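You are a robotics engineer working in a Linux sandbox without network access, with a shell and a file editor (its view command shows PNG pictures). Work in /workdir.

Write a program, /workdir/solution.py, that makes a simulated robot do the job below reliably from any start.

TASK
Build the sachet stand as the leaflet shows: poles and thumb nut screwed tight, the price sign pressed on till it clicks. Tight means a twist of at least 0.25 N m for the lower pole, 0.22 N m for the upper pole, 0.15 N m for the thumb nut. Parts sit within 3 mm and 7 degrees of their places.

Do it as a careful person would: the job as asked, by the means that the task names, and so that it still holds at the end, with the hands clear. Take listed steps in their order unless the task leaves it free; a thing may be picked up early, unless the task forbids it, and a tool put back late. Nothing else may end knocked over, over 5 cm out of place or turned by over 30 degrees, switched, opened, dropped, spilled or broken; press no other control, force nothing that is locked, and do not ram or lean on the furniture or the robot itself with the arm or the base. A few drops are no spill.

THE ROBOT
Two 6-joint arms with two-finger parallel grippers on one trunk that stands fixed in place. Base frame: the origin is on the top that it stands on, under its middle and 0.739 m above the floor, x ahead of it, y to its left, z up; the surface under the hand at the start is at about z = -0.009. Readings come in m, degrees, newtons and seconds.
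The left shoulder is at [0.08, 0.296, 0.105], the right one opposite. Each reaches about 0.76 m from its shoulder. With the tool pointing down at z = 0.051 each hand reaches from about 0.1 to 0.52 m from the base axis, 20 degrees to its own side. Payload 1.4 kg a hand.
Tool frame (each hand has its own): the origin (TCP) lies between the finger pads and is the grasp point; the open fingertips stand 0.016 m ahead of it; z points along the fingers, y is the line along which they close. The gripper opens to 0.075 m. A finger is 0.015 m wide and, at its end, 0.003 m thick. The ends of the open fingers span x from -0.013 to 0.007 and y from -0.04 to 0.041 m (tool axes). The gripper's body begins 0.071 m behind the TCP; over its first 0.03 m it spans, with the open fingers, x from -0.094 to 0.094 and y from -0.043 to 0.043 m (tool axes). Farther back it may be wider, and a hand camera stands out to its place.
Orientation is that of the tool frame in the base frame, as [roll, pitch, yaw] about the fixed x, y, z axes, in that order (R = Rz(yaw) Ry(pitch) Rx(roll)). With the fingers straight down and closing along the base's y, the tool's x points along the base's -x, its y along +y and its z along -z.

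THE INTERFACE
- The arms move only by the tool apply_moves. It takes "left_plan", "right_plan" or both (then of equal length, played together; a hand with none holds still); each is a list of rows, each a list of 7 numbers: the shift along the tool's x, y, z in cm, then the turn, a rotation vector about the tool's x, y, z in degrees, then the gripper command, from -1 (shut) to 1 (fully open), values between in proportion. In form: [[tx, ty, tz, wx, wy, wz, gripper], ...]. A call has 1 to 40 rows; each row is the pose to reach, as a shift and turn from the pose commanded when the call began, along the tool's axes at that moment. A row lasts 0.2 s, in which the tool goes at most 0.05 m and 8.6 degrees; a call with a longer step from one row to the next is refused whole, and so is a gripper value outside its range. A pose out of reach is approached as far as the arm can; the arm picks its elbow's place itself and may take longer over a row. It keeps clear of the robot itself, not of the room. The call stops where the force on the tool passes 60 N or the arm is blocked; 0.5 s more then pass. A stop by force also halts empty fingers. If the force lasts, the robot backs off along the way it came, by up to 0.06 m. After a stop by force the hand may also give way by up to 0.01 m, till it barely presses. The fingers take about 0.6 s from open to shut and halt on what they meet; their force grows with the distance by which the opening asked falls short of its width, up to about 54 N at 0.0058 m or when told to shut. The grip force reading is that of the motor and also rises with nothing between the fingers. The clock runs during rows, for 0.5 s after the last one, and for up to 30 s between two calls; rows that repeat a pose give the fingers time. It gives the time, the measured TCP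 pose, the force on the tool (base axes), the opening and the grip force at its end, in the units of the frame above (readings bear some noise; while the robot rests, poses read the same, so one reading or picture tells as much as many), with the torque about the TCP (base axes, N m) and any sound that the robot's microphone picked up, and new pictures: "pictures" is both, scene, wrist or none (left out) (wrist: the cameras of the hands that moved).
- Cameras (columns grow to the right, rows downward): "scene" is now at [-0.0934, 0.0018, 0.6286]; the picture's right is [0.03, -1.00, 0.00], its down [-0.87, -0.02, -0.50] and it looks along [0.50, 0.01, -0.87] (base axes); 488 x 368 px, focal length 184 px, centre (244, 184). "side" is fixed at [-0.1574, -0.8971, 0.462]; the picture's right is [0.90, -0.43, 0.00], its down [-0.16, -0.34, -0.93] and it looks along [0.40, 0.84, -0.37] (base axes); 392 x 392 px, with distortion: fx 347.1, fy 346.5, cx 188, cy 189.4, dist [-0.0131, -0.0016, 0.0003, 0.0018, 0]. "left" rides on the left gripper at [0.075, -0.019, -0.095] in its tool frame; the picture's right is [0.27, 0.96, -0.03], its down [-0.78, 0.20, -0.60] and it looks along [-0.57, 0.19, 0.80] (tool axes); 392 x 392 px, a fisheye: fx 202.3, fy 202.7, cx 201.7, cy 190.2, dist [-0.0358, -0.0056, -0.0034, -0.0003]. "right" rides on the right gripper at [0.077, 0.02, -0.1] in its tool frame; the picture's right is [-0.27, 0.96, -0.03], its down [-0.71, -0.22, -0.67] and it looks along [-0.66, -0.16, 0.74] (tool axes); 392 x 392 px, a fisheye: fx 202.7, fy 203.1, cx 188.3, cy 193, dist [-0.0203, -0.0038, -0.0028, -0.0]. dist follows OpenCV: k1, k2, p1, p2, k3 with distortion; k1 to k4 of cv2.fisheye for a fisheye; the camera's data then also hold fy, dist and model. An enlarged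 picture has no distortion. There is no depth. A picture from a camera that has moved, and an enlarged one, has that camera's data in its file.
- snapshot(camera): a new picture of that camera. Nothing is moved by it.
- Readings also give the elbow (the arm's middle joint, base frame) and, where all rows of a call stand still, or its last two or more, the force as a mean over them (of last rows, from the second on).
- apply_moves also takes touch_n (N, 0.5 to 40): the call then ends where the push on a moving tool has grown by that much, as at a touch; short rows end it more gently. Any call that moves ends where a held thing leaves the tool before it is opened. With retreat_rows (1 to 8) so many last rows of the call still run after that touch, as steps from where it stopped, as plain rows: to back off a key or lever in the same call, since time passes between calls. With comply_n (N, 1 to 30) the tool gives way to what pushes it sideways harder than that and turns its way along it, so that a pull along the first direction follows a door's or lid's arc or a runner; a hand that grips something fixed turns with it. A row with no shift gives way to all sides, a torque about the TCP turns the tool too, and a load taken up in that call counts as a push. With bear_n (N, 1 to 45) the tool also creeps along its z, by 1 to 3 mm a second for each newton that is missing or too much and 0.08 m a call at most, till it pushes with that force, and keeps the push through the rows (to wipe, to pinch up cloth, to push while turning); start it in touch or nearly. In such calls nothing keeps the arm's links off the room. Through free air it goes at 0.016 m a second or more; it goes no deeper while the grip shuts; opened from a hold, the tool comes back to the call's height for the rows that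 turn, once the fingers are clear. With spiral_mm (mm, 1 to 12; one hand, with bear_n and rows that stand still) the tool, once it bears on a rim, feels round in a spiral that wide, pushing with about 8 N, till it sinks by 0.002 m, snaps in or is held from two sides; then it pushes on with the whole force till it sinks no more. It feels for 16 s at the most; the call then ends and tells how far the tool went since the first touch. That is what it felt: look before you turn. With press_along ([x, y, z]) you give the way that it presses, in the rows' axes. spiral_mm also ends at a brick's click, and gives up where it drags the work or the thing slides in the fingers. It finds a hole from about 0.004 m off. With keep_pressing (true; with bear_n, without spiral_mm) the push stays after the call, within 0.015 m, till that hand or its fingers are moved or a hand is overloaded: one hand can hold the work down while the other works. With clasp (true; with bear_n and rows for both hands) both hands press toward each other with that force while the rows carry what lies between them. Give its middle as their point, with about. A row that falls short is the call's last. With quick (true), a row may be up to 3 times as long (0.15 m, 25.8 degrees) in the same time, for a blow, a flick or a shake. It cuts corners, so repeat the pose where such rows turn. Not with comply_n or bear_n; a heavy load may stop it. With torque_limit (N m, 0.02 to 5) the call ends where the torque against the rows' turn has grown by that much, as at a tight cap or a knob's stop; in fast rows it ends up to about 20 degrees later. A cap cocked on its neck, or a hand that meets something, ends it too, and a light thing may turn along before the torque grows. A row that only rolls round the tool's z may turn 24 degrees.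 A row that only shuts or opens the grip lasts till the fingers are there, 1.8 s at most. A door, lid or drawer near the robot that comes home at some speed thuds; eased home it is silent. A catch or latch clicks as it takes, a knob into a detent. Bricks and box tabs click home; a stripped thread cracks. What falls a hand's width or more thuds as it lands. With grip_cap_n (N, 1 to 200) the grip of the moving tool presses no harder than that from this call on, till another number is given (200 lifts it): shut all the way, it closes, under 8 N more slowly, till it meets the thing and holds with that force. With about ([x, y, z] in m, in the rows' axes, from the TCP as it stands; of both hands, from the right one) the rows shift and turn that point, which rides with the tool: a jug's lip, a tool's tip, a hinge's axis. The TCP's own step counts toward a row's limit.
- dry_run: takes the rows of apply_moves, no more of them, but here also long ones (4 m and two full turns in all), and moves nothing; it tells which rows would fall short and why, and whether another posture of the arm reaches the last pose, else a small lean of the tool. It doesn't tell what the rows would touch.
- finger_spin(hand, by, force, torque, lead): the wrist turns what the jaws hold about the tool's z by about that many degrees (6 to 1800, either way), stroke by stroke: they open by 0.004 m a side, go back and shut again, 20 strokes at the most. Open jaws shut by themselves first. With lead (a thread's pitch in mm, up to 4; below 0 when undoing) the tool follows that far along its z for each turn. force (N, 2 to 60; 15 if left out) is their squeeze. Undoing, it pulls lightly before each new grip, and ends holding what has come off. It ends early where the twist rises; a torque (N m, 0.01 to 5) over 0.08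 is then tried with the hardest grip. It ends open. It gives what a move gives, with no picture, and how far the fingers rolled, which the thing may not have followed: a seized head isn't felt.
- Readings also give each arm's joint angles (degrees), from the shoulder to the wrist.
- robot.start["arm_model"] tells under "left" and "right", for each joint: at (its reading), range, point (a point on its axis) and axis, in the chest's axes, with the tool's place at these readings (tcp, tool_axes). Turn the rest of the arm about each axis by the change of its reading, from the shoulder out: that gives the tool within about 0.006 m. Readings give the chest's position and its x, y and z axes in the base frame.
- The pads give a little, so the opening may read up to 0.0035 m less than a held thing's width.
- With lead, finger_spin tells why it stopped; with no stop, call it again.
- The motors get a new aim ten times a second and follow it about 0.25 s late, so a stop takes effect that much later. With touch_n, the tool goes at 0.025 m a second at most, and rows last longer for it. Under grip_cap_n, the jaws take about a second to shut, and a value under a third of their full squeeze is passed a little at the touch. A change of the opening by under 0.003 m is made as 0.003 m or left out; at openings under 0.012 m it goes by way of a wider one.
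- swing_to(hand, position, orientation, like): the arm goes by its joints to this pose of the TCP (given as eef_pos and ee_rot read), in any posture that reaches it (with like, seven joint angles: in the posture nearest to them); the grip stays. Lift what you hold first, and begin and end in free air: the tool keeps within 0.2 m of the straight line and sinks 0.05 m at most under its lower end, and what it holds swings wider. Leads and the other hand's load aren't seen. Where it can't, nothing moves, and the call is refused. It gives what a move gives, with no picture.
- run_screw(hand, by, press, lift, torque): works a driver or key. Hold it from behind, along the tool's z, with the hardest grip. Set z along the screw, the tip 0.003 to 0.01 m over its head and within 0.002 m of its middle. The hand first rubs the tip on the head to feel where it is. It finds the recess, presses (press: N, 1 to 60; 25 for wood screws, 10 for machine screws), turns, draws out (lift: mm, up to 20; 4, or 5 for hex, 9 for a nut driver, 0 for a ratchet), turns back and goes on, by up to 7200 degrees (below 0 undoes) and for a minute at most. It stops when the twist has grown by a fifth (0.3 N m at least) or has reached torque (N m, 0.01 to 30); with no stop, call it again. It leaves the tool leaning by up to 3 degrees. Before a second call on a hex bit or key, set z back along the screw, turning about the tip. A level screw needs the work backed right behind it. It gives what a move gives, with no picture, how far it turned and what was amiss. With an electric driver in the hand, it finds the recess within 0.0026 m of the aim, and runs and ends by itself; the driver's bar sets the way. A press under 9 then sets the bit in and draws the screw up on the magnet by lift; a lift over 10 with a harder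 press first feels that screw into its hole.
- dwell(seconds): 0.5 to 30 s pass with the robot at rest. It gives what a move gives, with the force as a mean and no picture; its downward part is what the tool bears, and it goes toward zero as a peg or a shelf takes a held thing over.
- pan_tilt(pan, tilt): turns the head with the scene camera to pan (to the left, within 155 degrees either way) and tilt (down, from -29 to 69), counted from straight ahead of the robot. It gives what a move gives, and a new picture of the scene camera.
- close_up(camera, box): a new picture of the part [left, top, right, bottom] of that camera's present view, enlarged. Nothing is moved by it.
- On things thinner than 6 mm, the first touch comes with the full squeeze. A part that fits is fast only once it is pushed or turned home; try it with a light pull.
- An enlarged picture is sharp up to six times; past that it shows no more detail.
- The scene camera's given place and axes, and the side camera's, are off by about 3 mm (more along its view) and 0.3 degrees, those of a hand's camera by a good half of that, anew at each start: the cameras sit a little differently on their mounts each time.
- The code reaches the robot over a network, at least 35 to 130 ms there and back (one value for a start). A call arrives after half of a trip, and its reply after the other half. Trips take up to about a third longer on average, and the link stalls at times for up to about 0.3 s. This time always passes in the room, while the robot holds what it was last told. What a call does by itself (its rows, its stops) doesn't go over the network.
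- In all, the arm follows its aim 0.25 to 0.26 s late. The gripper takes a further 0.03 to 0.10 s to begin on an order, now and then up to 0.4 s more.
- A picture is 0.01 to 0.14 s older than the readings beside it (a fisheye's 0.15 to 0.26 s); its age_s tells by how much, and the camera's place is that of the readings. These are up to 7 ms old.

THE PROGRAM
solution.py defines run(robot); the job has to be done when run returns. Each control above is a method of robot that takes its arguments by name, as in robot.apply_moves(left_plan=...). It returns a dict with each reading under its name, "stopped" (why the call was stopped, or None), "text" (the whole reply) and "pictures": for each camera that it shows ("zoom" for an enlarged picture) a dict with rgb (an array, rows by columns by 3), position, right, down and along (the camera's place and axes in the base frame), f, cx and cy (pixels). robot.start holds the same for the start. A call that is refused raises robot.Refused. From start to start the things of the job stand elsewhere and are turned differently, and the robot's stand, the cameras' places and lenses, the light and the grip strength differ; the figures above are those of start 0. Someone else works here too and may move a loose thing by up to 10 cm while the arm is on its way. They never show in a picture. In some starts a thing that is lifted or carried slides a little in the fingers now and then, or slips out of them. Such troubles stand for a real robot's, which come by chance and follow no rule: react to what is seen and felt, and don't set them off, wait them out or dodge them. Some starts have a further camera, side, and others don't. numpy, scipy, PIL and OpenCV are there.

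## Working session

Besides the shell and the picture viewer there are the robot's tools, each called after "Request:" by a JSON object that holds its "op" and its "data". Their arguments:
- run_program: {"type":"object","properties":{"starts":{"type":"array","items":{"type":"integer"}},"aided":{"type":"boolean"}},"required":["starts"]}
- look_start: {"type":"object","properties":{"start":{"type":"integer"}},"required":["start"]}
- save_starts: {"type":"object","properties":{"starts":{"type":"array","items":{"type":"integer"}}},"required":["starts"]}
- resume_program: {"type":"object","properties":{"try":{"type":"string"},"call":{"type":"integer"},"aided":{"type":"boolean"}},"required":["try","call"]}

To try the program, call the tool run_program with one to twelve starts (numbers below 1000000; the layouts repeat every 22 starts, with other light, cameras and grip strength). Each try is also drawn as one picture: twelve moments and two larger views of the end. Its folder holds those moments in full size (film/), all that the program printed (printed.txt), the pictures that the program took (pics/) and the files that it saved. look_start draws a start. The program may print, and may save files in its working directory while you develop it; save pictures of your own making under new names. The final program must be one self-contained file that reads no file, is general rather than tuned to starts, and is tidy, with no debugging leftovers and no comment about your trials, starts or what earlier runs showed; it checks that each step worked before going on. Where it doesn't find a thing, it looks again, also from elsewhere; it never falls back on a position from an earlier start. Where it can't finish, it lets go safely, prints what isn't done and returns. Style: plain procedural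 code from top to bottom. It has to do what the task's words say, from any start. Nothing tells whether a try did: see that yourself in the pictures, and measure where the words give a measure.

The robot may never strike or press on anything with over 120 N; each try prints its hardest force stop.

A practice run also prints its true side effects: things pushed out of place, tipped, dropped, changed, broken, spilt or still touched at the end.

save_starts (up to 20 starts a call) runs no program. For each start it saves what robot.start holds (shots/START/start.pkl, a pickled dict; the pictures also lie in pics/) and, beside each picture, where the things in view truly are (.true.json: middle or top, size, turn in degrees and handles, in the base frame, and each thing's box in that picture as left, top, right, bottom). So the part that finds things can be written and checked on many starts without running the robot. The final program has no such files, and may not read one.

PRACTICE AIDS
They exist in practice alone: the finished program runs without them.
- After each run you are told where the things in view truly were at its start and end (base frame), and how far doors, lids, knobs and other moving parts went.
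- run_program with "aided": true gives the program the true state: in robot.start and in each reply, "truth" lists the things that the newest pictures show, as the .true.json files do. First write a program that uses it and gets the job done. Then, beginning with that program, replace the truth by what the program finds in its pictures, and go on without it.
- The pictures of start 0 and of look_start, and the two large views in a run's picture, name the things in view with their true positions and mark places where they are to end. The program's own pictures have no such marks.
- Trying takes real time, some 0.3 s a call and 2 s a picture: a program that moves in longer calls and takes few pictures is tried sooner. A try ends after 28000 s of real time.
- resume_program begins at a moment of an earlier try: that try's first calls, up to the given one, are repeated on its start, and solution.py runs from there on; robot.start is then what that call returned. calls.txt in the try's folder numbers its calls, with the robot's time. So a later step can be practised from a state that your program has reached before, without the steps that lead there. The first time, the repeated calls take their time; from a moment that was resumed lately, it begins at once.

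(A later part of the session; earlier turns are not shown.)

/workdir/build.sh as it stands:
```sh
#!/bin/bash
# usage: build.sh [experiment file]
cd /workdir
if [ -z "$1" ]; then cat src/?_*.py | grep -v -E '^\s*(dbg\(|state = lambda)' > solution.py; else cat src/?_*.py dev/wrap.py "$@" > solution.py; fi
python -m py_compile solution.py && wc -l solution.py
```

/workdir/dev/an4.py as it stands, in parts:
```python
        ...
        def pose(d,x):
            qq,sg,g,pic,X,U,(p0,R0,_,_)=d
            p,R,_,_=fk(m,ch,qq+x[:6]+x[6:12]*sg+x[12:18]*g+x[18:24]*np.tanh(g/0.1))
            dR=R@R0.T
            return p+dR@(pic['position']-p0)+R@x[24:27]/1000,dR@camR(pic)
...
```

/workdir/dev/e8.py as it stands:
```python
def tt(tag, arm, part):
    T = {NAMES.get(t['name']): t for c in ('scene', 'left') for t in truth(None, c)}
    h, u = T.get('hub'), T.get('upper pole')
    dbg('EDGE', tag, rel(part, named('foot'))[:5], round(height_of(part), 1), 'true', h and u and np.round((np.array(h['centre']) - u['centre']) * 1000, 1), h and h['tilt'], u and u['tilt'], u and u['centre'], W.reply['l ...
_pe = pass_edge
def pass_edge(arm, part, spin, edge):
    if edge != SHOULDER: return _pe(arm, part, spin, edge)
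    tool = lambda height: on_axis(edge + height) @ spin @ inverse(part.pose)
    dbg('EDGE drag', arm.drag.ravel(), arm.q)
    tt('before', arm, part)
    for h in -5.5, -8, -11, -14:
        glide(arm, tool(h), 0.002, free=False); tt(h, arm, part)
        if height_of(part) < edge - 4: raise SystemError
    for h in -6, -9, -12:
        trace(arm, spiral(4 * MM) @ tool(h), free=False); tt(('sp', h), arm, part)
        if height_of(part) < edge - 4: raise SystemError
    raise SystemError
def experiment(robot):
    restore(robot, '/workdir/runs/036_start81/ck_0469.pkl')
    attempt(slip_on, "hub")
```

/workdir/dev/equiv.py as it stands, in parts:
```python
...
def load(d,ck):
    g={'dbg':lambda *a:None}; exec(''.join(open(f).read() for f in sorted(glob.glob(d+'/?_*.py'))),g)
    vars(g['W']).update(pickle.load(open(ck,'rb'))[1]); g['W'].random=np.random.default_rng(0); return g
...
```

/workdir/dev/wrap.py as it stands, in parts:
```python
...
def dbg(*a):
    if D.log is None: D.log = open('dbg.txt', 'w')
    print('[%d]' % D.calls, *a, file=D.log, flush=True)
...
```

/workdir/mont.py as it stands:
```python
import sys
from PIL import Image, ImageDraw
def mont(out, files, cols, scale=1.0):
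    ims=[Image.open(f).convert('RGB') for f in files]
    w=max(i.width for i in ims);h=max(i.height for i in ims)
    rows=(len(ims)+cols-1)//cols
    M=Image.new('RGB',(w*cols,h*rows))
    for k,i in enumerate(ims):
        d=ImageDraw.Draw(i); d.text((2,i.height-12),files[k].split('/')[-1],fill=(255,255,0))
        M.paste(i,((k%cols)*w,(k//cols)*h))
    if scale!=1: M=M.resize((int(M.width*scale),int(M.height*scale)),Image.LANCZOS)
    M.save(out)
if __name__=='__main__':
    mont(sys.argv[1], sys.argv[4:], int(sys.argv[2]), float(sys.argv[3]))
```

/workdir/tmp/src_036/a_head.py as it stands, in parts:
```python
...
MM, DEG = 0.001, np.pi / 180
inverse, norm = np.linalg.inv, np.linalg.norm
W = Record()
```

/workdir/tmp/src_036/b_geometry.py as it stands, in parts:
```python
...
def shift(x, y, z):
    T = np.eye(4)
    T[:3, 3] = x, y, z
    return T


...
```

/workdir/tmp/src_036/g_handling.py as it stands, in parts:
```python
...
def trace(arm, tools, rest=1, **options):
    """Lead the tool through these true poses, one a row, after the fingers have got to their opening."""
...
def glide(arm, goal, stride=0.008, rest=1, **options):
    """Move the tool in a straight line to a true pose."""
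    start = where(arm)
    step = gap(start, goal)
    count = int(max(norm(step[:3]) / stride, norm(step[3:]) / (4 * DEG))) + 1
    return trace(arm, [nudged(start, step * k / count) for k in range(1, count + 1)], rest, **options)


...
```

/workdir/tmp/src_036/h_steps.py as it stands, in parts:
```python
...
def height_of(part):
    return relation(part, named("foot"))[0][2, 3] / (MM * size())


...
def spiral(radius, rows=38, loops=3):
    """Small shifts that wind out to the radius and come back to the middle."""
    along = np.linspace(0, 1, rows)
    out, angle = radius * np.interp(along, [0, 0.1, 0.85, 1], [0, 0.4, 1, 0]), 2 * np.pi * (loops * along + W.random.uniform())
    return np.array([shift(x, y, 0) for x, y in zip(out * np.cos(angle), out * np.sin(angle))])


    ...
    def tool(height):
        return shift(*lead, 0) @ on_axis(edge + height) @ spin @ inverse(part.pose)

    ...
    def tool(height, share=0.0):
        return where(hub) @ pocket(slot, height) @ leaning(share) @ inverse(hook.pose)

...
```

```bash
cd /workdir && cat > dev/bias.py <<'E'
import re,glob,sys,pickle,numpy as np
name,edge=sys.argv[1].replace('_',' '),sys.argv[2]; out=[]
for d in sorted(sum([glob.glob(f'runs/{p}_start*') for p in sys.argv[3:]],[])):
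    L=re.findall(r'\[(\d+)\] EDGE %s %s\S* \d \[(.*?)\]'%(name,edge),open(d+'/dbg.txt').read())
    if not L: continue
    v=np.array(L[-1][1].split(),float); S=pickle.load(open(sorted(glob.glob(d+'/ck_*'))[2],'rb'))[1]
    f=S['parts'][0].pose[:2,3]; r=f-[.06,.3*np.sign(f[1])]; r/=np.linalg.norm(r); n=int(d.split('start')[1])
    out.append((n%22,v[:2]@r,v[:2]@[-r[1],r[0]]))
out.sort(); o=np.array(out)
print(name,'radial %.1f±%.1f side %.1f±%.1f'%(o[:,1].mean(),o[:,1].std(),o[:,2].mean(),o[:,2].std()))
if name=='hub': print(' '.join('%d:'%k+','.join('%.1f'%x for x in o[o[:,0]==k,1]) for k in range(22)))
E
for a in "hub 210" "cover 210" "collar 32" "nut 227" "sign 230" "lower_pole 42" "upper_pole 116"; do python3 dev/bias.py $a 029 032 033 034 036; done
R=runs/036_start81; ./dv 036_start81 411 423 'fit.* hub' 100; python3 mont.py tmp/a.png 3 1.25 $(ls $R/fit_041[789]* | tail -1) $R/fit_0423* $R/fit_0443*
```

```text
hub radial 0.7±0.8 side 0.0±0.4
0:0.9,1.1 1:0.1,0.3 2:0.3,0.6 3:0.2,0.2,0.4 4:0.1,0.4 5:0.5,0.9 6:-0.3,2.2 7:0.6,1.3 8:0.4 9:0.7,0.9 10:0.9 11:0.2 12:-0.1,0.1,0.4,0.5 13:0.2,0.4,0.5,0.6 14:-0.1,0.5,0.6,0.8 15:1.2,2.8,2.9,3.4 16:-0.2,0.5,1.9 17:-0.3,1.1,1.1,1.1 18:-0.7,-0.1,-0.1 19:0.6,1.7,2.1 20:1.0,1.1,1.9 21:-0.9,0.4,0.9
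cover radial -0.2±0.4 side 0.1±0.5
collar radial 0.2±0.4 side -0.1±0.4
nut radial 0.0±0.3 side 0.1±0.4
sign radial -0.1±0.5 side 0.2±0.4
lower pole radial 0.3±0.5 side 0.1±0.4
upper pole radial 0.1±0.7 side -0.1±0.8
[413] fit left hub sup .68 sh 1.00 sur 3 mm [1. -.6 .9] deg [0. -.2 .2]
[415] fit left hub sup .70 sh 1.00 sur 2 mm [.2 .6 .3] deg [-.4 .1 -0.]
[419] fit left hub sup .53 sh .81 sur 1 mm [.6 -.3 .1] deg [.3 -.8 .1]
[423] fit left hub sup .57 sh .83 sur 11 mm [-.6 -.5 2.7] deg [-.1 .1 -.5]
```

View /workdir/tmp/a.png

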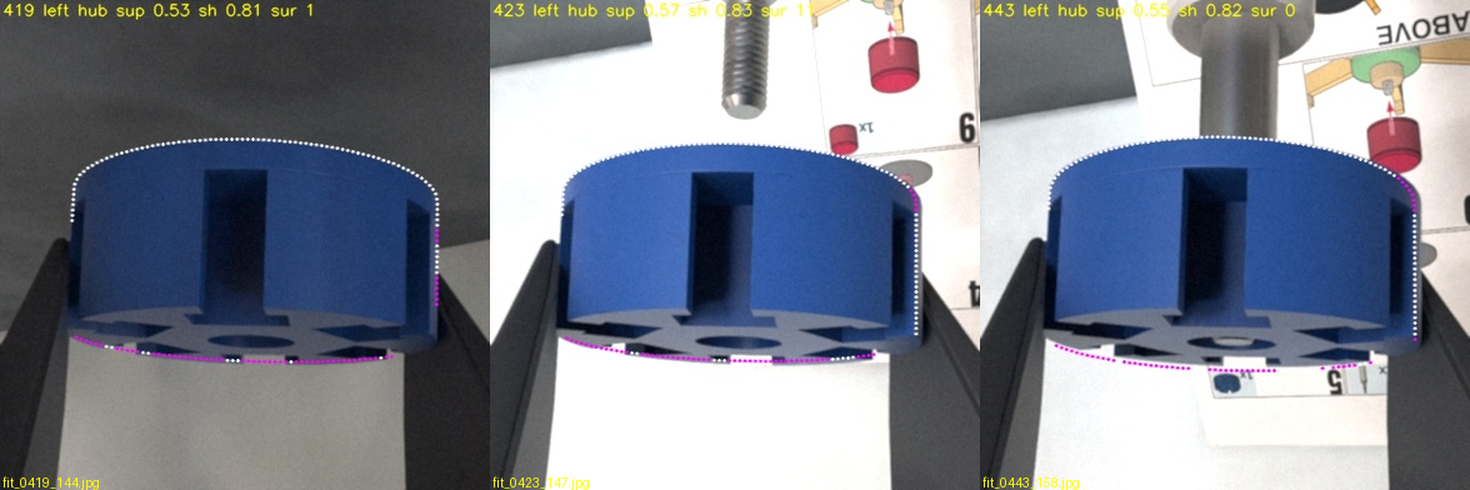

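```bash
cd /workdir && python3 - <<'E'
s=open('dev/e8.py').read()
i=s.index("    dbg('EDGE drag'"); j=s.index('def experiment')
s=s[:i]+'''    r = np.array([0.78, -0.62]); side = np.array([0.62, 0.78])
    for name, off in ('in', 0 * r), ('out', 7.4 * r), ('side', 3.7 * r + 3.5 * side), ('in2', 1.5 * r):
        T = lambda h: shift(*off * MM, 0) @ tool(h)
        for h in -4, -7, -10:
            res = []
            for rad in 3, 4, 5, 6, 7:
                glide(arm, T(9), 0.002, free=False)
                glide(arm, T(-5.5), 0.002, free=False); a = height_of(part) - edge
                trace(arm, spiral(rad * MM) @ T(h), free=False)
                glide(arm, T(h - 1.5), 0.002, free=False)
                res.append('%.1f>%.1f F%.0f' % (a, height_of(part) - edge, W.reply['left_contact_force'][2]))
            dbg('EDGE', name, h, ' | '.join(res))
        tt(name, arm, part)
    raise SystemError
'''+s[j:]
open('dev/e8.py','w').write(s)
E
./build.sh dev/e8.py
```

```text
2396 solution.py
```

Request:
{"op": "resume_program", "data": {"try": "036_start81", "call": 469, "aided": true}}

```text
start 81: the program ran to its end; ended at 1859 s after 266 calls; force stops 0; side effects: sachet hub is still touched; picture: runs/038_start81/film.png
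truly, at the start (base frame, m): stand foot middle [0.368, 0.06, 0.013], turned 90.0 degrees; collar middle [0.449, 0.222, -0.002], turned 154.0 degrees; slotted hub middle [0.337, 0.452, 0.003], turned -76.0 degrees; hook arm middle [0.459, 0.382, 0.005], turned 25.0 degrees; hook arm middle [0.074, 0.105, 0.005], turned -11.0 degrees; hook arm middle [0.483, 0.312, 0.005], turned 172.0 degrees; hook arm middle [0.177, 0.045, 0.005], turned -158.0 degrees; hook arm middle [0.381, 0.271, 0.005], turned 5.0 degrees; hook arm middle [0.293, 0.377, 0.005], turned -48.0 degrees; hub cover middle [0.472, -0.204, -0.005], turned -10.0 degrees; lower pole middle [0.476, 0.097, 0.004], turned 121.0 degrees; upper pole middle [0.364, -0.094, 0.057], turned -101.0 degrees; thumb nut middle [0.275, -0.044, -0.003], turned -56.0 degrees; price sign middle [0.108, -0.032, 0.008], turned 165.0 degrees; rosette middle [0.336, -0.254, 0.0], turned -139.0 degrees; rosette middle [0.334, -0.352, 0.0], turned -132.0 degrees
truly, at the end (base frame, m): stand foot middle [0.368, 0.059, 0.013], turned 86.0 degrees; collar middle [0.368, 0.059, 0.017], turned 132.0 degrees; slotted hub middle [0.367, 0.059, 0.213], turned -147.0 degrees; hook arm middle [0.459, 0.382, 0.005], turned 25.0 degrees; hook arm middle [0.074, 0.105, 0.005], turned -11.0 degrees; hook arm middle [0.483, 0.312, 0.005], turned 172.0 degrees; hook arm middle [0.177, 0.045, 0.005], turned -158.0 degrees; hook arm middle [0.381, 0.271, 0.005], turned 5.0 degrees; hook arm middle [0.293, 0.377, 0.005], turned -48.0 degrees; hub cover middle [0.472, -0.204, -0.005], turned -10.0 degrees; lower pole middle [0.368, 0.059, 0.068], turned -106.0 degrees; upper pole middle [0.368, 0.059, 0.168], turned 90.0 degrees; thumb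 nut middle [0.275, -0.044, -0.003], turned -56.0 degrees; price sign middle [0.108, -0.032, 0.008], turned 165.0 degrees; sachet stand leaflet middle [0.63, 0.079, 0.114], turned -97.0 degrees; plug-in bulb middle [0.236, -0.369, 0.001], turned -80.0 degrees
enexpr>
    if all(pass_edge(arm, part, spin, edge) for edge in job.edges):
           ~~~~~~~~~^^^^^^^^^^^^^^^^^^^^^^^
  File "solution.py", line 2393, in pass_edge
    raise SystemError
SystemError

calls 735 real s 1432
```

```bash
cd /workdir && ./dv 038_start81 469 1600 'EDGE' 220
```

```text
[487] EDGE hub 232.7 0 [.5 -0. 237.2 .1 -0. -72.1] 227.1642491887932
[507] EDGE in -4 -1.4>-2.1 F2 | -1.4>-2.2 F3 | -1.5>-2.1 F4 | -1.6>-2.9 F0 | -1.4>-2.6 F2
[527] EDGE in -7 -1.6>-6.8 F0 | -1.6>-6.9 F1 | -1.6>-7.1 F1 | -1.5>-6.3 F0 | -1.4>-7.0 F2
[547] EDGE in -10 -1.6>-8.7 F2 | -1.5>-9.1 F1 | -1.5>-8.9 F-2 | -1.5>-9.0 F-0 | -1.6>-10.2 F1
[549] EDGE in [2. -1.8 209.3 -.5 .4] 200.4 true [0. 0. 46.] 1 0 [.367,.06,.168] [2.8,-.9,1.2]
[569] EDGE out -4 -1.5>-7.7 F2 | -2.1>-2.5 F5 | -1.5>-2.3 F3 | -1.9>-6.9 F1 | -1.4>-6.9 F2
[589] EDGE out -7 -1.5>-2.1 F4 | -1.5>-2.1 F6 | -1.6>-2.8 F3 | -2.1>-9.6 F1 | -2.1>-8.8 F1
[609] EDGE out -10 -2.2>-3.1 F4 | -2.3>-11.8 F1 | -2.2>-13.0 F1 | -2.1>-3.7 F4 | -2.4>-14.2 F0
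[611] EDGE out [3.8 -3. 205.1 .4 -.3] 196.4 true [0. -1. 42.] 1 0 [.368,.059,.168] [.4,-.3,.5]
[631] EDGE side -4 -1.6>-2.0 F4 | -1.6>-2.0 F5 | -1.6>-2.1 F3 | -1.4>-2.0 F1 | -1.5>-6.0 F2
[651] EDGE side -7 -1.6>-2.3 F5 | -1.6>-2.2 F6 | -1.5>-2.5 F3 | -1.6>-2.1 F2 | -1.4>-9.5 F0
[671] EDGE side -10 -1.5>-2.4 F6 | -1.3>-2.4 F4 | -1.4>-2.5 F6 | -1.4>-2.6 F5 | -1.5>-2.5 F5
[673] EDGE side [7.3 -3.1 217.3 -1.2 1.6] 208.1 true [3. -1. 55.] 2 0 [.368,.059,.168] [-.9,.6,5.1]
[693] EDGE in2 -4 -1.4>-2.1 F5 | -1.6>-2.5 F2 | -1.5>-4.4 F2 | -1.5>-2.7 F3 | -1.5>-3.0 F0
[713] EDGE in2 -7 -1.5>-8.4 F0 | -1.5>-7.9 F1 | -1.6>-8.0 F2 | -1.5>-7.7 F2 | -1.5>-5.7 F2
[733] EDGE in2 -10 -1.6>-9.2 F1 | -1.4>-9.6 F1 | -1.6>-9.5 F1 | -1.4>-10.6 F-1 | -1.4>-10.7 F1
[735] EDGE in2 [2.8 -2. 208.8 -.4 .3] 199.9 true [-1. 0. 45.] 1 0 [.368,.059,.168] [3.3,-2.1,1.1]
```

```bash
cd /workdir && cat build.sh && wc -l src/* && cat src/h_steps.py
```

```text
#!/bin/bash
# usage: build.sh [experiment file]
cd /workdir
if [ -z "$1" ]; then cat src/?_*.py | grep -v -E '^\s*(dbg\(|state = lambda)' > solution.py; else cat src/?_*.py dev/wrap.py "$@" > solution.py; fi
python -m py_compile solution.py && wc -l solution.py
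    20 src/a_head.py
   169 src/b_geometry.py
   179 src/c_estimate.py
   283 src/d_vision.py
   286 src/f_motion.py
   421 src/g_find.py
   405 src/g_handling.py
   532 src/h_steps.py
  2295 total


# ---------------------------------------------------------------- joining

TIP, SHOULDER, PITCH = 232.7, 210.6, 1.25
STACK = {
    "collar": Record(edges=(42, 32), seat=18, grasps=[low_pinch(0, 0, tilt, 10, 2.5) for tilt in (10, 20, 30)]),
    "lower pole": Record(edges=(42,), thread=38, seat=32, torque=0.25, grips=3, grasps=[pinch(0, 58, 0, 10, 3)]),
    "upper pole": Record(edges=(116,), thread=112, seat=106, torque=0.22, grips=1, grasps=[pinch(0, 57, 0, 35, 5)]),
    "hub": Record(edges=(TIP, SHOULDER), seat=180, grasps=[low_pinch(0, 0, 42, 9, 5)]),
    "cover": Record(edges=(TIP, SHOULDER), seat=202, grasps=[low_pinch(1, 0, 40, 12, 1)]),
    "nut": Record(edges=(TIP, 227), thread=220, seat=SHOULDER, torque=0.15, grips=1, grasps=[low_pinch(1, 0, 40, 12, 3)]),
    "sign": Record(edges=(TIP, 230), seat=222.7, grasps=[low_pinch(0, 0, 41, 6, 6)]),
}
HOOK_GRASP = low_pinch(23, 180, 36, 8, 3)
FLOOR, RIM = 4, 22  # of the hub's pockets
STIFFNESS = np.array([1.4, 1.4, 1.4, 0.175, 0.175, 0.175])  # N m per degree
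MOUNTED = spread((0.3, 0.3, 0.5), (0.5, 0.5, 4))
HOVER = 0.02


def on_axis(height):
    """The foot's frame, raised to a height of the drawings."""
    return where(named("foot")) @ up(height * MM * size())


def height_of(part):
    return relation(part, named("foot"))[0][2, 3] / (MM * size())


def stand():
    """The foot and all that is on it, from the bottom up."""
    built = [part for part in W.parts if part.parent is named("foot") or part.parent is named("hub")]
    return [named("foot")] + sorted(built, key=height_of)


def outward(arm):
    """The direction from the arm's base to the stand, in degrees about the foot's axis."""
    return heading((on_axis(0) - arm.base.pose)[:, 3]) - heading(on_axis(0)[:, 0])


def sight_stand(cameras, drift=0.3):
    """Measure the top of the stand, which may have drifted by so many mm. False if it wasn't there when last in view."""
    loosen(named("foot"), spread((drift, drift, 0), 0))
    tops = [part for part in stand() if part.name != "hook"][-2:]
    answers = [look(camera, part, draws=4) for camera in cameras for part in tops]
    W.stand_seen = True in answers or W.stand_seen and False not in answers
    return W.stand_seen


def find_stand():
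    """Make sure of the stand's place from afar, and search for it if it has been moved."""
    if W.stand_seen and sight_stand([W.scene], 1):
        return True
    for arm in W.arms:
        travel(arm, lookout(arm, 0), 1)
    foot, hub, parts = named("foot"), named("hub"), stand()
    before = foot.pose
    for part in parts:
        part.found = False
    found = search(foot, 6 if len(parts) < 4 else 1)
    for part in parts:
        part.found = True
    if not found:
        reset(foot, W.table, before, FRESH)
    if hub.parent is foot:
        loosen(hub, spread(0, (0, 0, 15)))
        look(W.scene, hub, draws=30)
    W.stand_seen = False
    W.stand_seen = sight_stand([W.scene]) or found
    return W.stand_seen


def hover(arm, part, goal):
    """Bring the held part just over the pose that goal() gives, by sight. From too near, the collar hides the stud."""
    if not go_to(arm, up(HOVER + 0.014 * (part.name == "collar")) @ goal() @ inverse(part.pose)):
        return False
    for lift in (0.01, 0.003):
        if not check_grip(arm, part) or slid(part) or not sight_stand((arm.camera, W.scene)):
            return False
        look(W.scene, part)
        glide(arm, up(lift) @ goal() @ inverse(part.pose), 0.003, rest=2)
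    return check_grip(arm, part)


def spiral(radius, rows=38, loops=3):
    """Small shifts that wind out to the radius and come back to the middle."""
    along = np.linspace(0, 1, rows)
    out, angle = radius * np.interp(along, [0, 0.1, 0.85, 1], [0, 0.4, 1, 0]), 2 * np.pi * (loops * along + W.random.uniform())
    return np.array([shift(x, y, 0) for x, y in zip(out * np.cos(angle), out * np.sin(angle))])


def look_anew(arm, part, tool):
    """Lift the held part off what it has caught on, to this tool pose, and measure both again."""
    glide(arm, tool, 0.002, rest=2)
    if not check_grip(arm, part):
        return False
    look(W.scene, part)
    return sight_stand((arm.camera, W.scene), 1)


def pass_edge(arm, part, spin, edge):
    """Lower the held part over an edge of the stud, feeling round for the hole where it catches."""
    def tool(height):
        return shift(*lead, 0) @ on_axis(edge + height) @ spin @ inverse(part.pose)

    lead = np.zeros(2)
    for count in range(8):
        if count % 2:
            trace(arm, spiral((2.5 + count / 2) * MM) @ tool(-4), free=False)
        elif count and not look_anew(arm, part, tool(3)):
            return False
        glide(arm, tool(-5.5), 0.002, free=False)
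        dbg('EDGE', part.name, edge, count, rel(part, named('foot')), height_of(part))
        if height_of(part) < edge - 2.5:
            return holds(arm, part) or check_grip(arm, part)
        lead = np.clip(lead - (where(part) - on_axis(0))[:2, 3] / 2, -3 * MM, 3 * MM)
    return False


def rate_turns(arm, tool, angles, opening, lift=0.0):
    """Scores for a tool pose, given in the foot's frame, turned about the stand's axis by each of the angles."""
    tools = on_axis(0) @ turn("z", angles) @ tool
    return rate(arm, tools, stand(), opening, up(lift) @ tools)


def stroke(arm, tool, opening, lift=0.0):
    """The longest run of such turns that the arm can make, clockwise."""
    angles = outward(arm) - heading(-tool[:, 0]) + np.arange(100, -101, -5)
    able = dict(zip(angles, rate_turns(arm, tool, angles, opening, lift) > 0))
    return np.array(max((list(run) for ok, run in itertools.groupby(angles, able.get) if ok), key=len, default=[]))


def withdraw(arm):
    glide(arm, where(arm) @ shift(0, 0, -0.04), rest=2)


def look_on_stud(arm, part):
    """See whether a part that has left the fingers at the stud rides on it."""
    job, spin = STACK[part.name], turn("z", heading(relation(part, named("foot"))[0][:, 0]))
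    for height in np.clip(height_of(part), job.seat, getattr(job, "thread", job.seat)), job.edges[-1]:
        reset(part, named("foot"), up(height * MM * size()) @ spin, MOUNTED)
        part.found, part.play = True, MOUNTED
        if look(arm.camera, part, draws=6) and look(W.scene, part) is not False:
            return True
    return lose(part)


def thread_on(arm, part, choose):
    """Fetch a part and get it over the stud, turned by the angle that choose() gives. Returns that turn, or None."""
    job = STACK[part.name]
    if not fetch(arm, part, all_round(job.grasps)) or not find_stand():
        return None
    angles = stroke(arm, up(job.edges[0] * MM * size()) @ inverse(part.pose), span(part), HOVER)
    if not len(angles):
        put_away(arm)
        return None
    spin = turn("z", choose(angles))
    if hover(arm, part, lambda: on_axis(job.edges[0]) @ spin):
        if all(pass_edge(arm, part, spin, edge) for edge in job.edges):
            return spin
        glide(arm, up((job.edges[0] + 20 - height_of(part)) * MM) @ where(arm), 0.003, rest=2)
    if not part.found and norm((where(part) - on_axis(0))[:2, 3]) < 0.008:
        work_fingers(arm, span(part))
        withdraw(arm)
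        look_on_stud(arm, part)
    return None


def middle_of(angles):
    return angles.mean()


def mount(arm, part, height):
    """Let go of a part that now rides on the stud."""
    spin = turn("z", heading(relation(part, named("foot"))[0][:, 0]))
    let_go(arm, part)
    reset(part, named("foot"), up(height * MM * size()) @ spin, MOUNTED)
    part.play = MOUNTED


def reach_for(arm, parts, grasps):
    """Bring the open fingers round one of these parts of the stand, by the handiest of the grasps. Returns that part, or None."""
    if not find_stand():
        return None
    choices = list(itertools.product(parts, grasps))
    part, grasp = choices[rate(arm, np.array([where(part) @ grasp for part, grasp in choices]), stand(), span(parts[0])).argmax()]
    set_opening(arm, span(part))
    near = go_to(arm, where(part) @ grasp @ up(-0.04)) and sight_stand([arm.camera])
    return part if near and glide(arm, where(part) @ grasp, 0.005) else None


def still_there(arm, part):
    """Whether a part that has been let go on the stand has stayed there, as far as the cameras can tell."""
    answers = [look(camera, part, draws=4) for camera in (arm.camera, W.scene)]
    return True in answers or False not in answers or lose(part)


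def is_seated(arm, part):
    """Look at a mounted part, and tell whether it is down on its seat."""
    loosen(part, spread((0, 0, 1), 0))
    seen = sight_stand((arm.camera, W.scene), 1.5) or find_stand()
    dbg('HEIGHT', part.name, seen, height_of(part) - STACK[part.name].seat)
    return seen and height_of(part) < STACK[part.name].seat + 2.5


def swivel(arm, angle):
    """Turn the tool about the stand's axis."""
    tool = up(1 * MM) @ inverse(on_axis(0)) @ where(arm)
    return trace(arm, on_axis(0) @ turn("z", np.linspace(0, angle, int(abs(angle) / 4) + 2)) @ tool, free=False)


def pocket(slot, height):
    """A hook's pose in the hub's frame: in the slot at this angle, with its underside at this height."""
    return turn("z", slot) @ shift(19.55 * MM * size(), 0, height * MM * size())


def leaning(share):
    """The tilt that lets one corner of a hook's head dip into its pocket first."""
    return turn("y", -8 * share) @ turn("x", -6 * share)


def hook_tool():
    """The tool, in the foot's frame, that holds a hook over a slot along the foot's x."""
    return up(STACK["hub"].seat * MM * size()) @ pocket(0, RIM) @ leaning(1) @ HOOK_GRASP


def slot_place(arm):
    """The angle about the foot's axis where a slot is filled, so that the hook can then bring the next slot there."""
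    angles = stroke(arm, hook_tool(), 0.026, HOVER)
    return max(angles.mean() - 30, min(angles[-1] + 15, angles.mean())) if len(angles) else outward(arm) + 180


def slip_on(arm, name):
    """Put the collar, the hub or the cover on."""
    part, seat = named(name), STACK[name].seat
    if part.parent is not named("foot"):
        spin = thread_on(arm, part, middle_of)
        if spin is None:
            return False
        for _ in range(12):
            height = height_of(part)
            if height < seat + 1.5:
                break
            tool = on_axis(max(height - 12, seat - 3)) @ spin @ inverse(part.pose)
            glide(arm, tool, 0.002, free=False)
            if height_of(part) > max(height - 2, seat + 1.5):
                trace(arm, spiral(2 * MM, 14, 1) @ tool, free=False)
        dbg('SEAT', height_of(part) - seat)
        if name == "hub":
            swivel(arm, wrapped(slot_place(arm) - heading(relation(part, named("foot"))[0][:, 0]), 60))
        mount(arm, part, seat if height_of(part) < seat + 3 else height_of(part))
        withdraw(arm)
    if is_seated(arm, part):
        return True
    attach(part, W.table, MOUNTED)
    return False


def twist(arm):
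    """The torque that the tool feels about the stand's axis, against a clockwise turn."""
    lever = (where(arm) - on_axis(0))[:3, 3]
    return W.reply[arm.name + "_ft_torque"][2] + np.cross(lever, W.reply[arm.name + "_contact_force"])[2]


def bear(arm, tools, force):
    """Aim the motors so that the tool, led through these true poses, presses down the stand's axis with the force."""
    aims = []
    for q in joints_for(arm.base.pose, np.array([*tools, tools[-1], tools[-1]])):
        axes, pivots = joint_axes(link_poses(arm.base.pose, q))
        aims.append(read_joints(arm, q) - force * np.cross(axes, on_axis(0)[:3, 3] - pivots)[:, 2] / STIFFNESS)
    return not np.isnan(aims).any() and send(arm, link_poses(arm.nominal, np.clip(aims, *JOINT_RANGE))[5])


def tighten(arm, torque, rows):
    """Grip hard, press down and turn on toward this twist, in small steps of so many rows. Returns the twist held."""
    work_fingers(arm, 0, grip_cap_n=200)
    tool, twists = inverse(on_axis(0)) @ where(arm), []
    for _ in range(14):
        tools = turn("z", np.linspace(0, -np.clip((torque - twist(arm)) / 0.17, 0, 3), rows)) @ tool
        bear(arm, on_axis(0) @ tools, 13)
        tool, twists = tools[-1], twists + [twist(arm)]
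    dbg('TIGHT', np.array(twists), W.reply[arm.name + "_contact_force"])
    bear(arm, [where(arm)], 0)
    return sorted(twists)[-4]


def run_down(arm, part):
    """Turn the part stroke by stroke till it resists, then tighten it, in several grips if it gives. True if it is tight."""
    job, resists, held, misses = STACK[part.name], False, [], 0
    for count in range(70):
        tool = up(height_of(part) * MM * size()) @ job.grasps[0]
        angles = stroke(arm, tool, span(part))
        if len(angles) < 6:
            return False
        sits = resists or held or height_of(part) < job.seat - 0.8
        now = angles.mean() + wrapped(heading(-relation(arm, named("foot"))[0][:, 0]) - angles.mean())
        set_opening(arm, span(part))
        trace(arm, on_axis(0) @ turn("z", np.linspace(now, angles[0], int(abs(angles[0] - now) / 7) + 2)) @ tool, rest=2)
        if sits or count % 3 == 0:
            loosen(part, spread((0, 0, 0.4), (0, 0, 10)))
            if not sight_stand([arm.camera] + [W.scene] * bool(sits), 2 if sits else 0.5) or height_of(part) > job.thread + 8:
                return False
        if sits and height_of(part) < job.seat + 2.5:
            settle(arm, on_axis(0) @ turn("z", angles[0]) @ tool, 1.2 * MM)
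            slow = bool(held) and job.grips > 1
            excess = tighten(arm, job.torque + (0.6 if slow else 0.47), 30 if slow else 2) - job.torque
            held = held + [excess] if excess > 0.1 else []
            if held:
                let_go(arm, part)
                if sum(value > 0.3 for value in held) >= job.grips or len(held) >= job.grips + 3:
                    return True
                continue
        set_opening(arm, 0)
        for piece in np.array_split(angles, 1 + len(angles) // 11 * (height_of(part) < job.seat + 1.5)):
            whole = trace(arm, on_axis(0) @ turn("z", piece) @ tool, free=False, grip_cap_n=17 if part.name == "nut" else 22)
            dbg('TWIST', count, whole, round(twist(arm), 2), 'h', round(height_of(part) - job.seat, 1), len(piece))
            resists = not whole or twist(arm) > 0.18
            if resists:
                break
        misses = misses + 1 if arm.opening < width_of(part) / 2 else 0
        if misses > 1:
            return lose(part)
        swept = 90 + wrapped(angles[0] - heading(-relation(arm, named("foot"))[0][:, 0]) - 90)
        part.pose = up(-PITCH * MM * swept / 360) @ turn("z", -swept) @ part.pose
    return False


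def screw_on(arm, name):
    """Put a pole or the nut on its thread, run it down and tighten it."""
    part, job = named(name), STACK[name]
    if part.parent is not named("foot"):
        spin = thread_on(arm, part, lambda angles: angles[len(angles) // 8])
        if spin is None:
            return False
        glide(arm, on_axis(job.thread - 4) @ spin @ inverse(part.pose), 0.002, free=False)
        dbg('THREAD', height_of(part) - job.thread)
        tool = up((height_of(part) - 3) * MM * size()) @ spin @ inverse(part.pose)
        angles = stroke(arm, tool, span(part))
        angles = angles - 360 * np.round(angles[:1] / 360)
        trace(arm, on_axis(0) @ turn("z", np.r_[0, angles[angles < 0]]) @ tool, free=False)
        mount(arm, part, job.thread - 0.4)
    elif not reach_for(arm, [part], all_round(job.grasps)):
        return False
    tight = run_down(arm, part)
    work_fingers(arm, span(part), grip_cap_n=200)
    withdraw(arm)
    if not part.found:
        look_on_stud(arm, part)
    return tight and is_seated(arm, part)


def press_on(arm, name):
    """Put the sign on the stud and press harder and harder till it clicks, rocking it a little if it jams."""
    part, seat = named(name), STACK[name].seat
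    if part.parent is not named("foot"):
        W.clicked = False
        spin = thread_on(arm, part, middle_of)
        if spin is None:
            return False
        glide(arm, on_axis(seat) @ spin @ inverse(part.pose), 0.002, free=False)
    elif reach_for(arm, [part], all_round(STACK[name].grasps)):
        work_fingers(arm, 0)
    else:
        return False
    tool, pivot = where(arm), on_axis(seat + 6)
    for force, rock in (6, 0), (10, 0), (14, 0), (18, 0), (18, 3), (22, 3), (25, 4), (28, 3), (28, 5), (33, 4), (33, 6):
        tilts = [nudged(np.eye(4), np.r_[0, 0, 0, T[:3, 3]]) for T in spiral(rock * DEG, 24 if rock else 2, 2)]
        if W.clicked or not bear(arm, pivot @ tilts @ inverse(pivot) @ tool, force) or (tool - where(arm))[2, 3] > 0.022:
            break
        dbg('PRESS', force, rock, rel(part, named('foot')), height_of(part))
    bear(arm, [up(-1.5 * MM) @ tool], 0)
    mount(arm, part, seat + 2 * (not W.clicked))
    withdraw(arm)
    seated = is_seated(arm, part)
    if not W.clicked:
        still_there(arm, part)
    return seated and W.clicked


# ---------------------------------------------------------------- the hooks

def free_slots():
    taken = [heading(part.pose[:, 0]) for part in W.parts if part.parent is named("hub")]
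    return np.array([slot for slot in range(0, 360, 60) if all(abs(wrapped(slot - other)) > 30 for other in taken)])


def hub_angle():
    return heading(named("hub").pose[:, 0])


def rate_slots(arm):
    return rate_turns(arm, hook_tool(), hub_angle() + free_slots(), 0.026, HOVER)


def sink_hook(arm, hook, slot):
    """Work the held hook's head into the pocket under it and down to the floor."""
    hub = named("hub")

    def tool(height, share=0.0):
        return where(hub) @ pocket(slot, height) @ leaning(share) @ inverse(hook.pose)

    def depth():
        return relation(hook, hub)[0][2, 3] / (MM * size())

    state = lambda: gap(np.eye(4), inverse(where(hub) @ pocket(slot, RIM)) @ where(hook)) / spread(1, 1)
    for count in range(6):
        glide(arm, tool(RIM - 3.5, 1), 0.002, free=False)
        dbg('HOOK down', state())
        trace(arm, spiral((2.5 + count / 3) * MM) @ tool(RIM - 3.5, 1), rest=2, free=False)
        loosen(hub, MOUNTED)
        if not check_grip(arm, hook):
            return False
        for camera in (arm.camera, W.scene):
            look(camera, hub, draws=4)
        dbg('HOOK wiggled', state())
        if depth() < RIM - 0.8:
            levelling = np.array([tool(RIM - 6 + 2 * share, share) for share in np.linspace(1, 0, 24)])
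            trace(arm, spiral(1.5 * MM, 24, 2) @ levelling, free=False)
            dbg('HOOK level', state())
            stuck = 0
            while depth() > FLOOR + 1.2 and stuck < 3:
                before = depth()
                trace(arm, spiral((1 + stuck) * MM, 12, 1) @ tool(max(before - 7, FLOOR - 4)), free=False)
                stuck += depth() > before - 1
                dbg('HOOK deeper', state())
            if check_grip(arm, hook) and depth() < FLOOR + 2.5:
                return True
        loosen(hub, MOUNTED)
        if not holds(arm, hook) or not look_anew(arm, hook, tool(RIM + 5, depth() > RIM - 2)) or slid(hook):
            break
    glide(arm, up(0.02) @ where(arm), rest=2)
    return False


def bring_slot(arm):
    """With the hub in its grasp, the hand turns the nearest free slot to where it is filled, or as near as it can."""
    hub, reach = named("hub"), stroke(arm, relation(arm, named("foot"))[0], 0.026)
    if len(free_slots()) and len(reach):
        reach = reach - 360 * np.round(reach.mean() / 360)
        wanted = wrapped(slot_place(arm) - hub_angle() - free_slots())
        angle = np.clip(wanted[np.argmin(np.abs(wanted - reach.mean()))], reach[-1], reach[0])
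        swivel(arm, angle)
        hub.pose = hub.pose @ turn("z", angle)
    loosen(hub, MOUNTED)


def turn_hub(arm):
    """Turn the hub by one of its hooks, or by its rim if it has none."""
    hooks = [part for part in W.parts if part.parent is named("hub")]
    part = reach_for(arm, hooks, [HOOK_GRASP]) if hooks else reach_for(arm, [named("hub")], all_round(STACK["hub"].grasps))
    if part:
        work_fingers(arm, 0)
        bring_slot(arm)
        let_go(arm, part)
        withdraw(arm)
        sight_stand((arm.camera, W.scene))


def urgency(hook):
    """A held hook goes in first, and then the one that is hardest to get at, since each hook on the hub takes room."""
    if is_arm(hook.parent) or not hook.found:
        return 9 if hook.found else -9
    ease = max(rate_grasps(arm, hook, where(hook), grasps_of(hook)).max() for arm in W.arms)
    return 6 - ease if ease > 1 else ease


def hang(arm, count):
    """Drop hooks into the hub's slots till it has so many."""
    hub = named("hub")
    if len(free_slots()) <= 6 - count:
        return True
    for _ in range(4):
        if rate_slots(arm).max() < 0 and put_away(arm):
            turn_hub(arm)
    loose = [part for part in W.parts if part.name == "hook" and part.parent is not hub]
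    hook = max(loose, key=urgency)
    if not fetch(arm, hook, HOOK_GRASP[None]) or not find_stand() or rate_slots(arm).max() < 0:
        return False
    off = np.abs(wrapped(hub_angle() + free_slots() - slot_place(arm)))
    slot = free_slots()[np.argmin(off + 360 * (rate_slots(arm) < 0))]
    if not hover(arm, hook, lambda: where(hub) @ pocket(slot, RIM + 1.3) @ leaning(1)) or not sink_hook(arm, hook, slot):
        return False
    reset(hook, hub, pocket(slot, FLOOR), spread((0.3, 0.3, 1), (1, 2, 1)))
    hook.play = spread(0.5, 2)
    bring_slot(arm)
    let_go(arm, hook)
    withdraw(arm)
    sight_stand((arm.camera, W.scene))
    return still_there(arm, hook)


# ---------------------------------------------------------------- the job

STEPS = [(slip_on, "collar"), (screw_on, "lower pole"), (screw_on, "upper pole"), (slip_on, "hub"),
         *[(hang, count) for count in range(1, 7)], (slip_on, "cover"), (screw_on, "nut"), (press_on, "sign")]


def attempt(step, what):
    """One try at a step, by the arm that is nearer to the stand."""
    for arm in W.arms:
        arm.barred = []
    try:
        done = step(min(W.arms, key=lambda arm: norm((on_axis(0) - arm.base.pose)[:2, 3])), what)
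    except W.robot.Refused as refusal:
        print("The robot refused a call:", refusal)
        return False
    dbg('STEP', what, done)
    return done


def finish():
    """Put down what the hands still hold, and take them clear."""
    for arm in W.arms:
        try:
            if put_away(arm):
                park(arm)
        except W.robot.Refused as refusal:
            print("The robot refused a call:", refusal)


def run(robot):
    begin(robot)
    survey()
    left = list(STEPS)
    while left and named("foot").found and any(attempt(*left[0]) for _ in range(6)):
        left.pop(0)
    finish()
    for step, what in left:
        print("Not done:", f"hook {what}" if step is hang else what)
    if not left:
        print("The sachet stand is built.")
```

```bash
cd /workdir && cat dev/e8.py && cat dev/e4.py && diff -r src tmp/src_036 && echo same
```

```text
def tt(tag, arm, part):
    T = {NAMES.get(t['name']): t for c in ('scene', 'left') for t in truth(None, c)}
    h, u = T.get('hub'), T.get('upper pole')
    dbg('EDGE', tag, rel(part, named('foot'))[:5], round(height_of(part), 1), 'true', h and u and np.round((np.array(h['centre']) - u['centre']) * 1000, 1), h and h['tilt'], u and u['tilt'], u and u['centre'], W.reply['left_contact_force'])
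_pe = pass_edge
def pass_edge(arm, part, spin, edge):
    if edge != SHOULDER: return _pe(arm, part, spin, edge)
    tool = lambda height: on_axis(edge + height) @ spin @ inverse(part.pose)
    r = np.array([0.78, -0.62]); side = np.array([0.62, 0.78])
    for name, off in ('in', 0 * r), ('out', 7.4 * r), ('side', 3.7 * r + 3.5 * side), ('in2', 1.5 * r):
        T = lambda h: shift(*off * MM, 0) @ tool(h)
        for h in -4, -7, -10:
            res = []
            for rad in 3, 4, 5, 6, 7:
                glide(arm, T(9), 0.002, free=False)
                glide(arm, T(-5.5), 0.002, free=False); a = height_of(part) - edge
                trace(arm, spiral(rad * MM) @ T(h), free=False)
                glide(arm, T(h - 1.5), 0.002, free=False)
                res.append('%.1f>%.1f F%.0f' % (a, height_of(part) - edge, W.reply['left_contact_force'][2]))
            dbg('EDGE', name, h, ' | '.join(res))
        tt(name, arm, part)
    raise SystemError
def experiment(robot):
    restore(robot, '/workdir/runs/036_start81/ck_0469.pkl')
    attempt(slip_on, "hub")
_attempt, _scan, _survey, _search = attempt, scan, survey, search
def attempt(step, what):
    robot, W.robot = W.robot, None; _pk.dump((D.calls, dict(vars(W))), open('ck_%04d.pkl' % D.calls, 'wb')); W.robot = robot
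    ok = _attempt(step, what)
    if not ok: print('x', what, D.calls, end='; ')
    return ok
def scan(view, spots, *a):
    robot, W.robot = W.robot, None; W.view = Record(**dict(vars(view), rgb=view.rgb.clip(0, 255).astype(np.uint8), slopes={})); _pk.dump((D.calls, dict(vars(W))), open('scan_%04d.pkl' % D.calls, 'wb')); W.robot = robot; del W.view
    return _scan(view, spots, *a)
def survey():
    _survey(); compare(truth()); dbg('size', size(), 'table', W.table.pose[2, 3])
def search(part, *a):
    c = D.calls; tell(part.name); ok = _search(part, *a); D.searches = getattr(D, 'searches', 0) + 1
    if D.searches < 8: print('s', part.name, c, int(ok), end='; ')
    assert D.searches < 25
    return ok
def experiment(robot):
    _run(robot)
same
```

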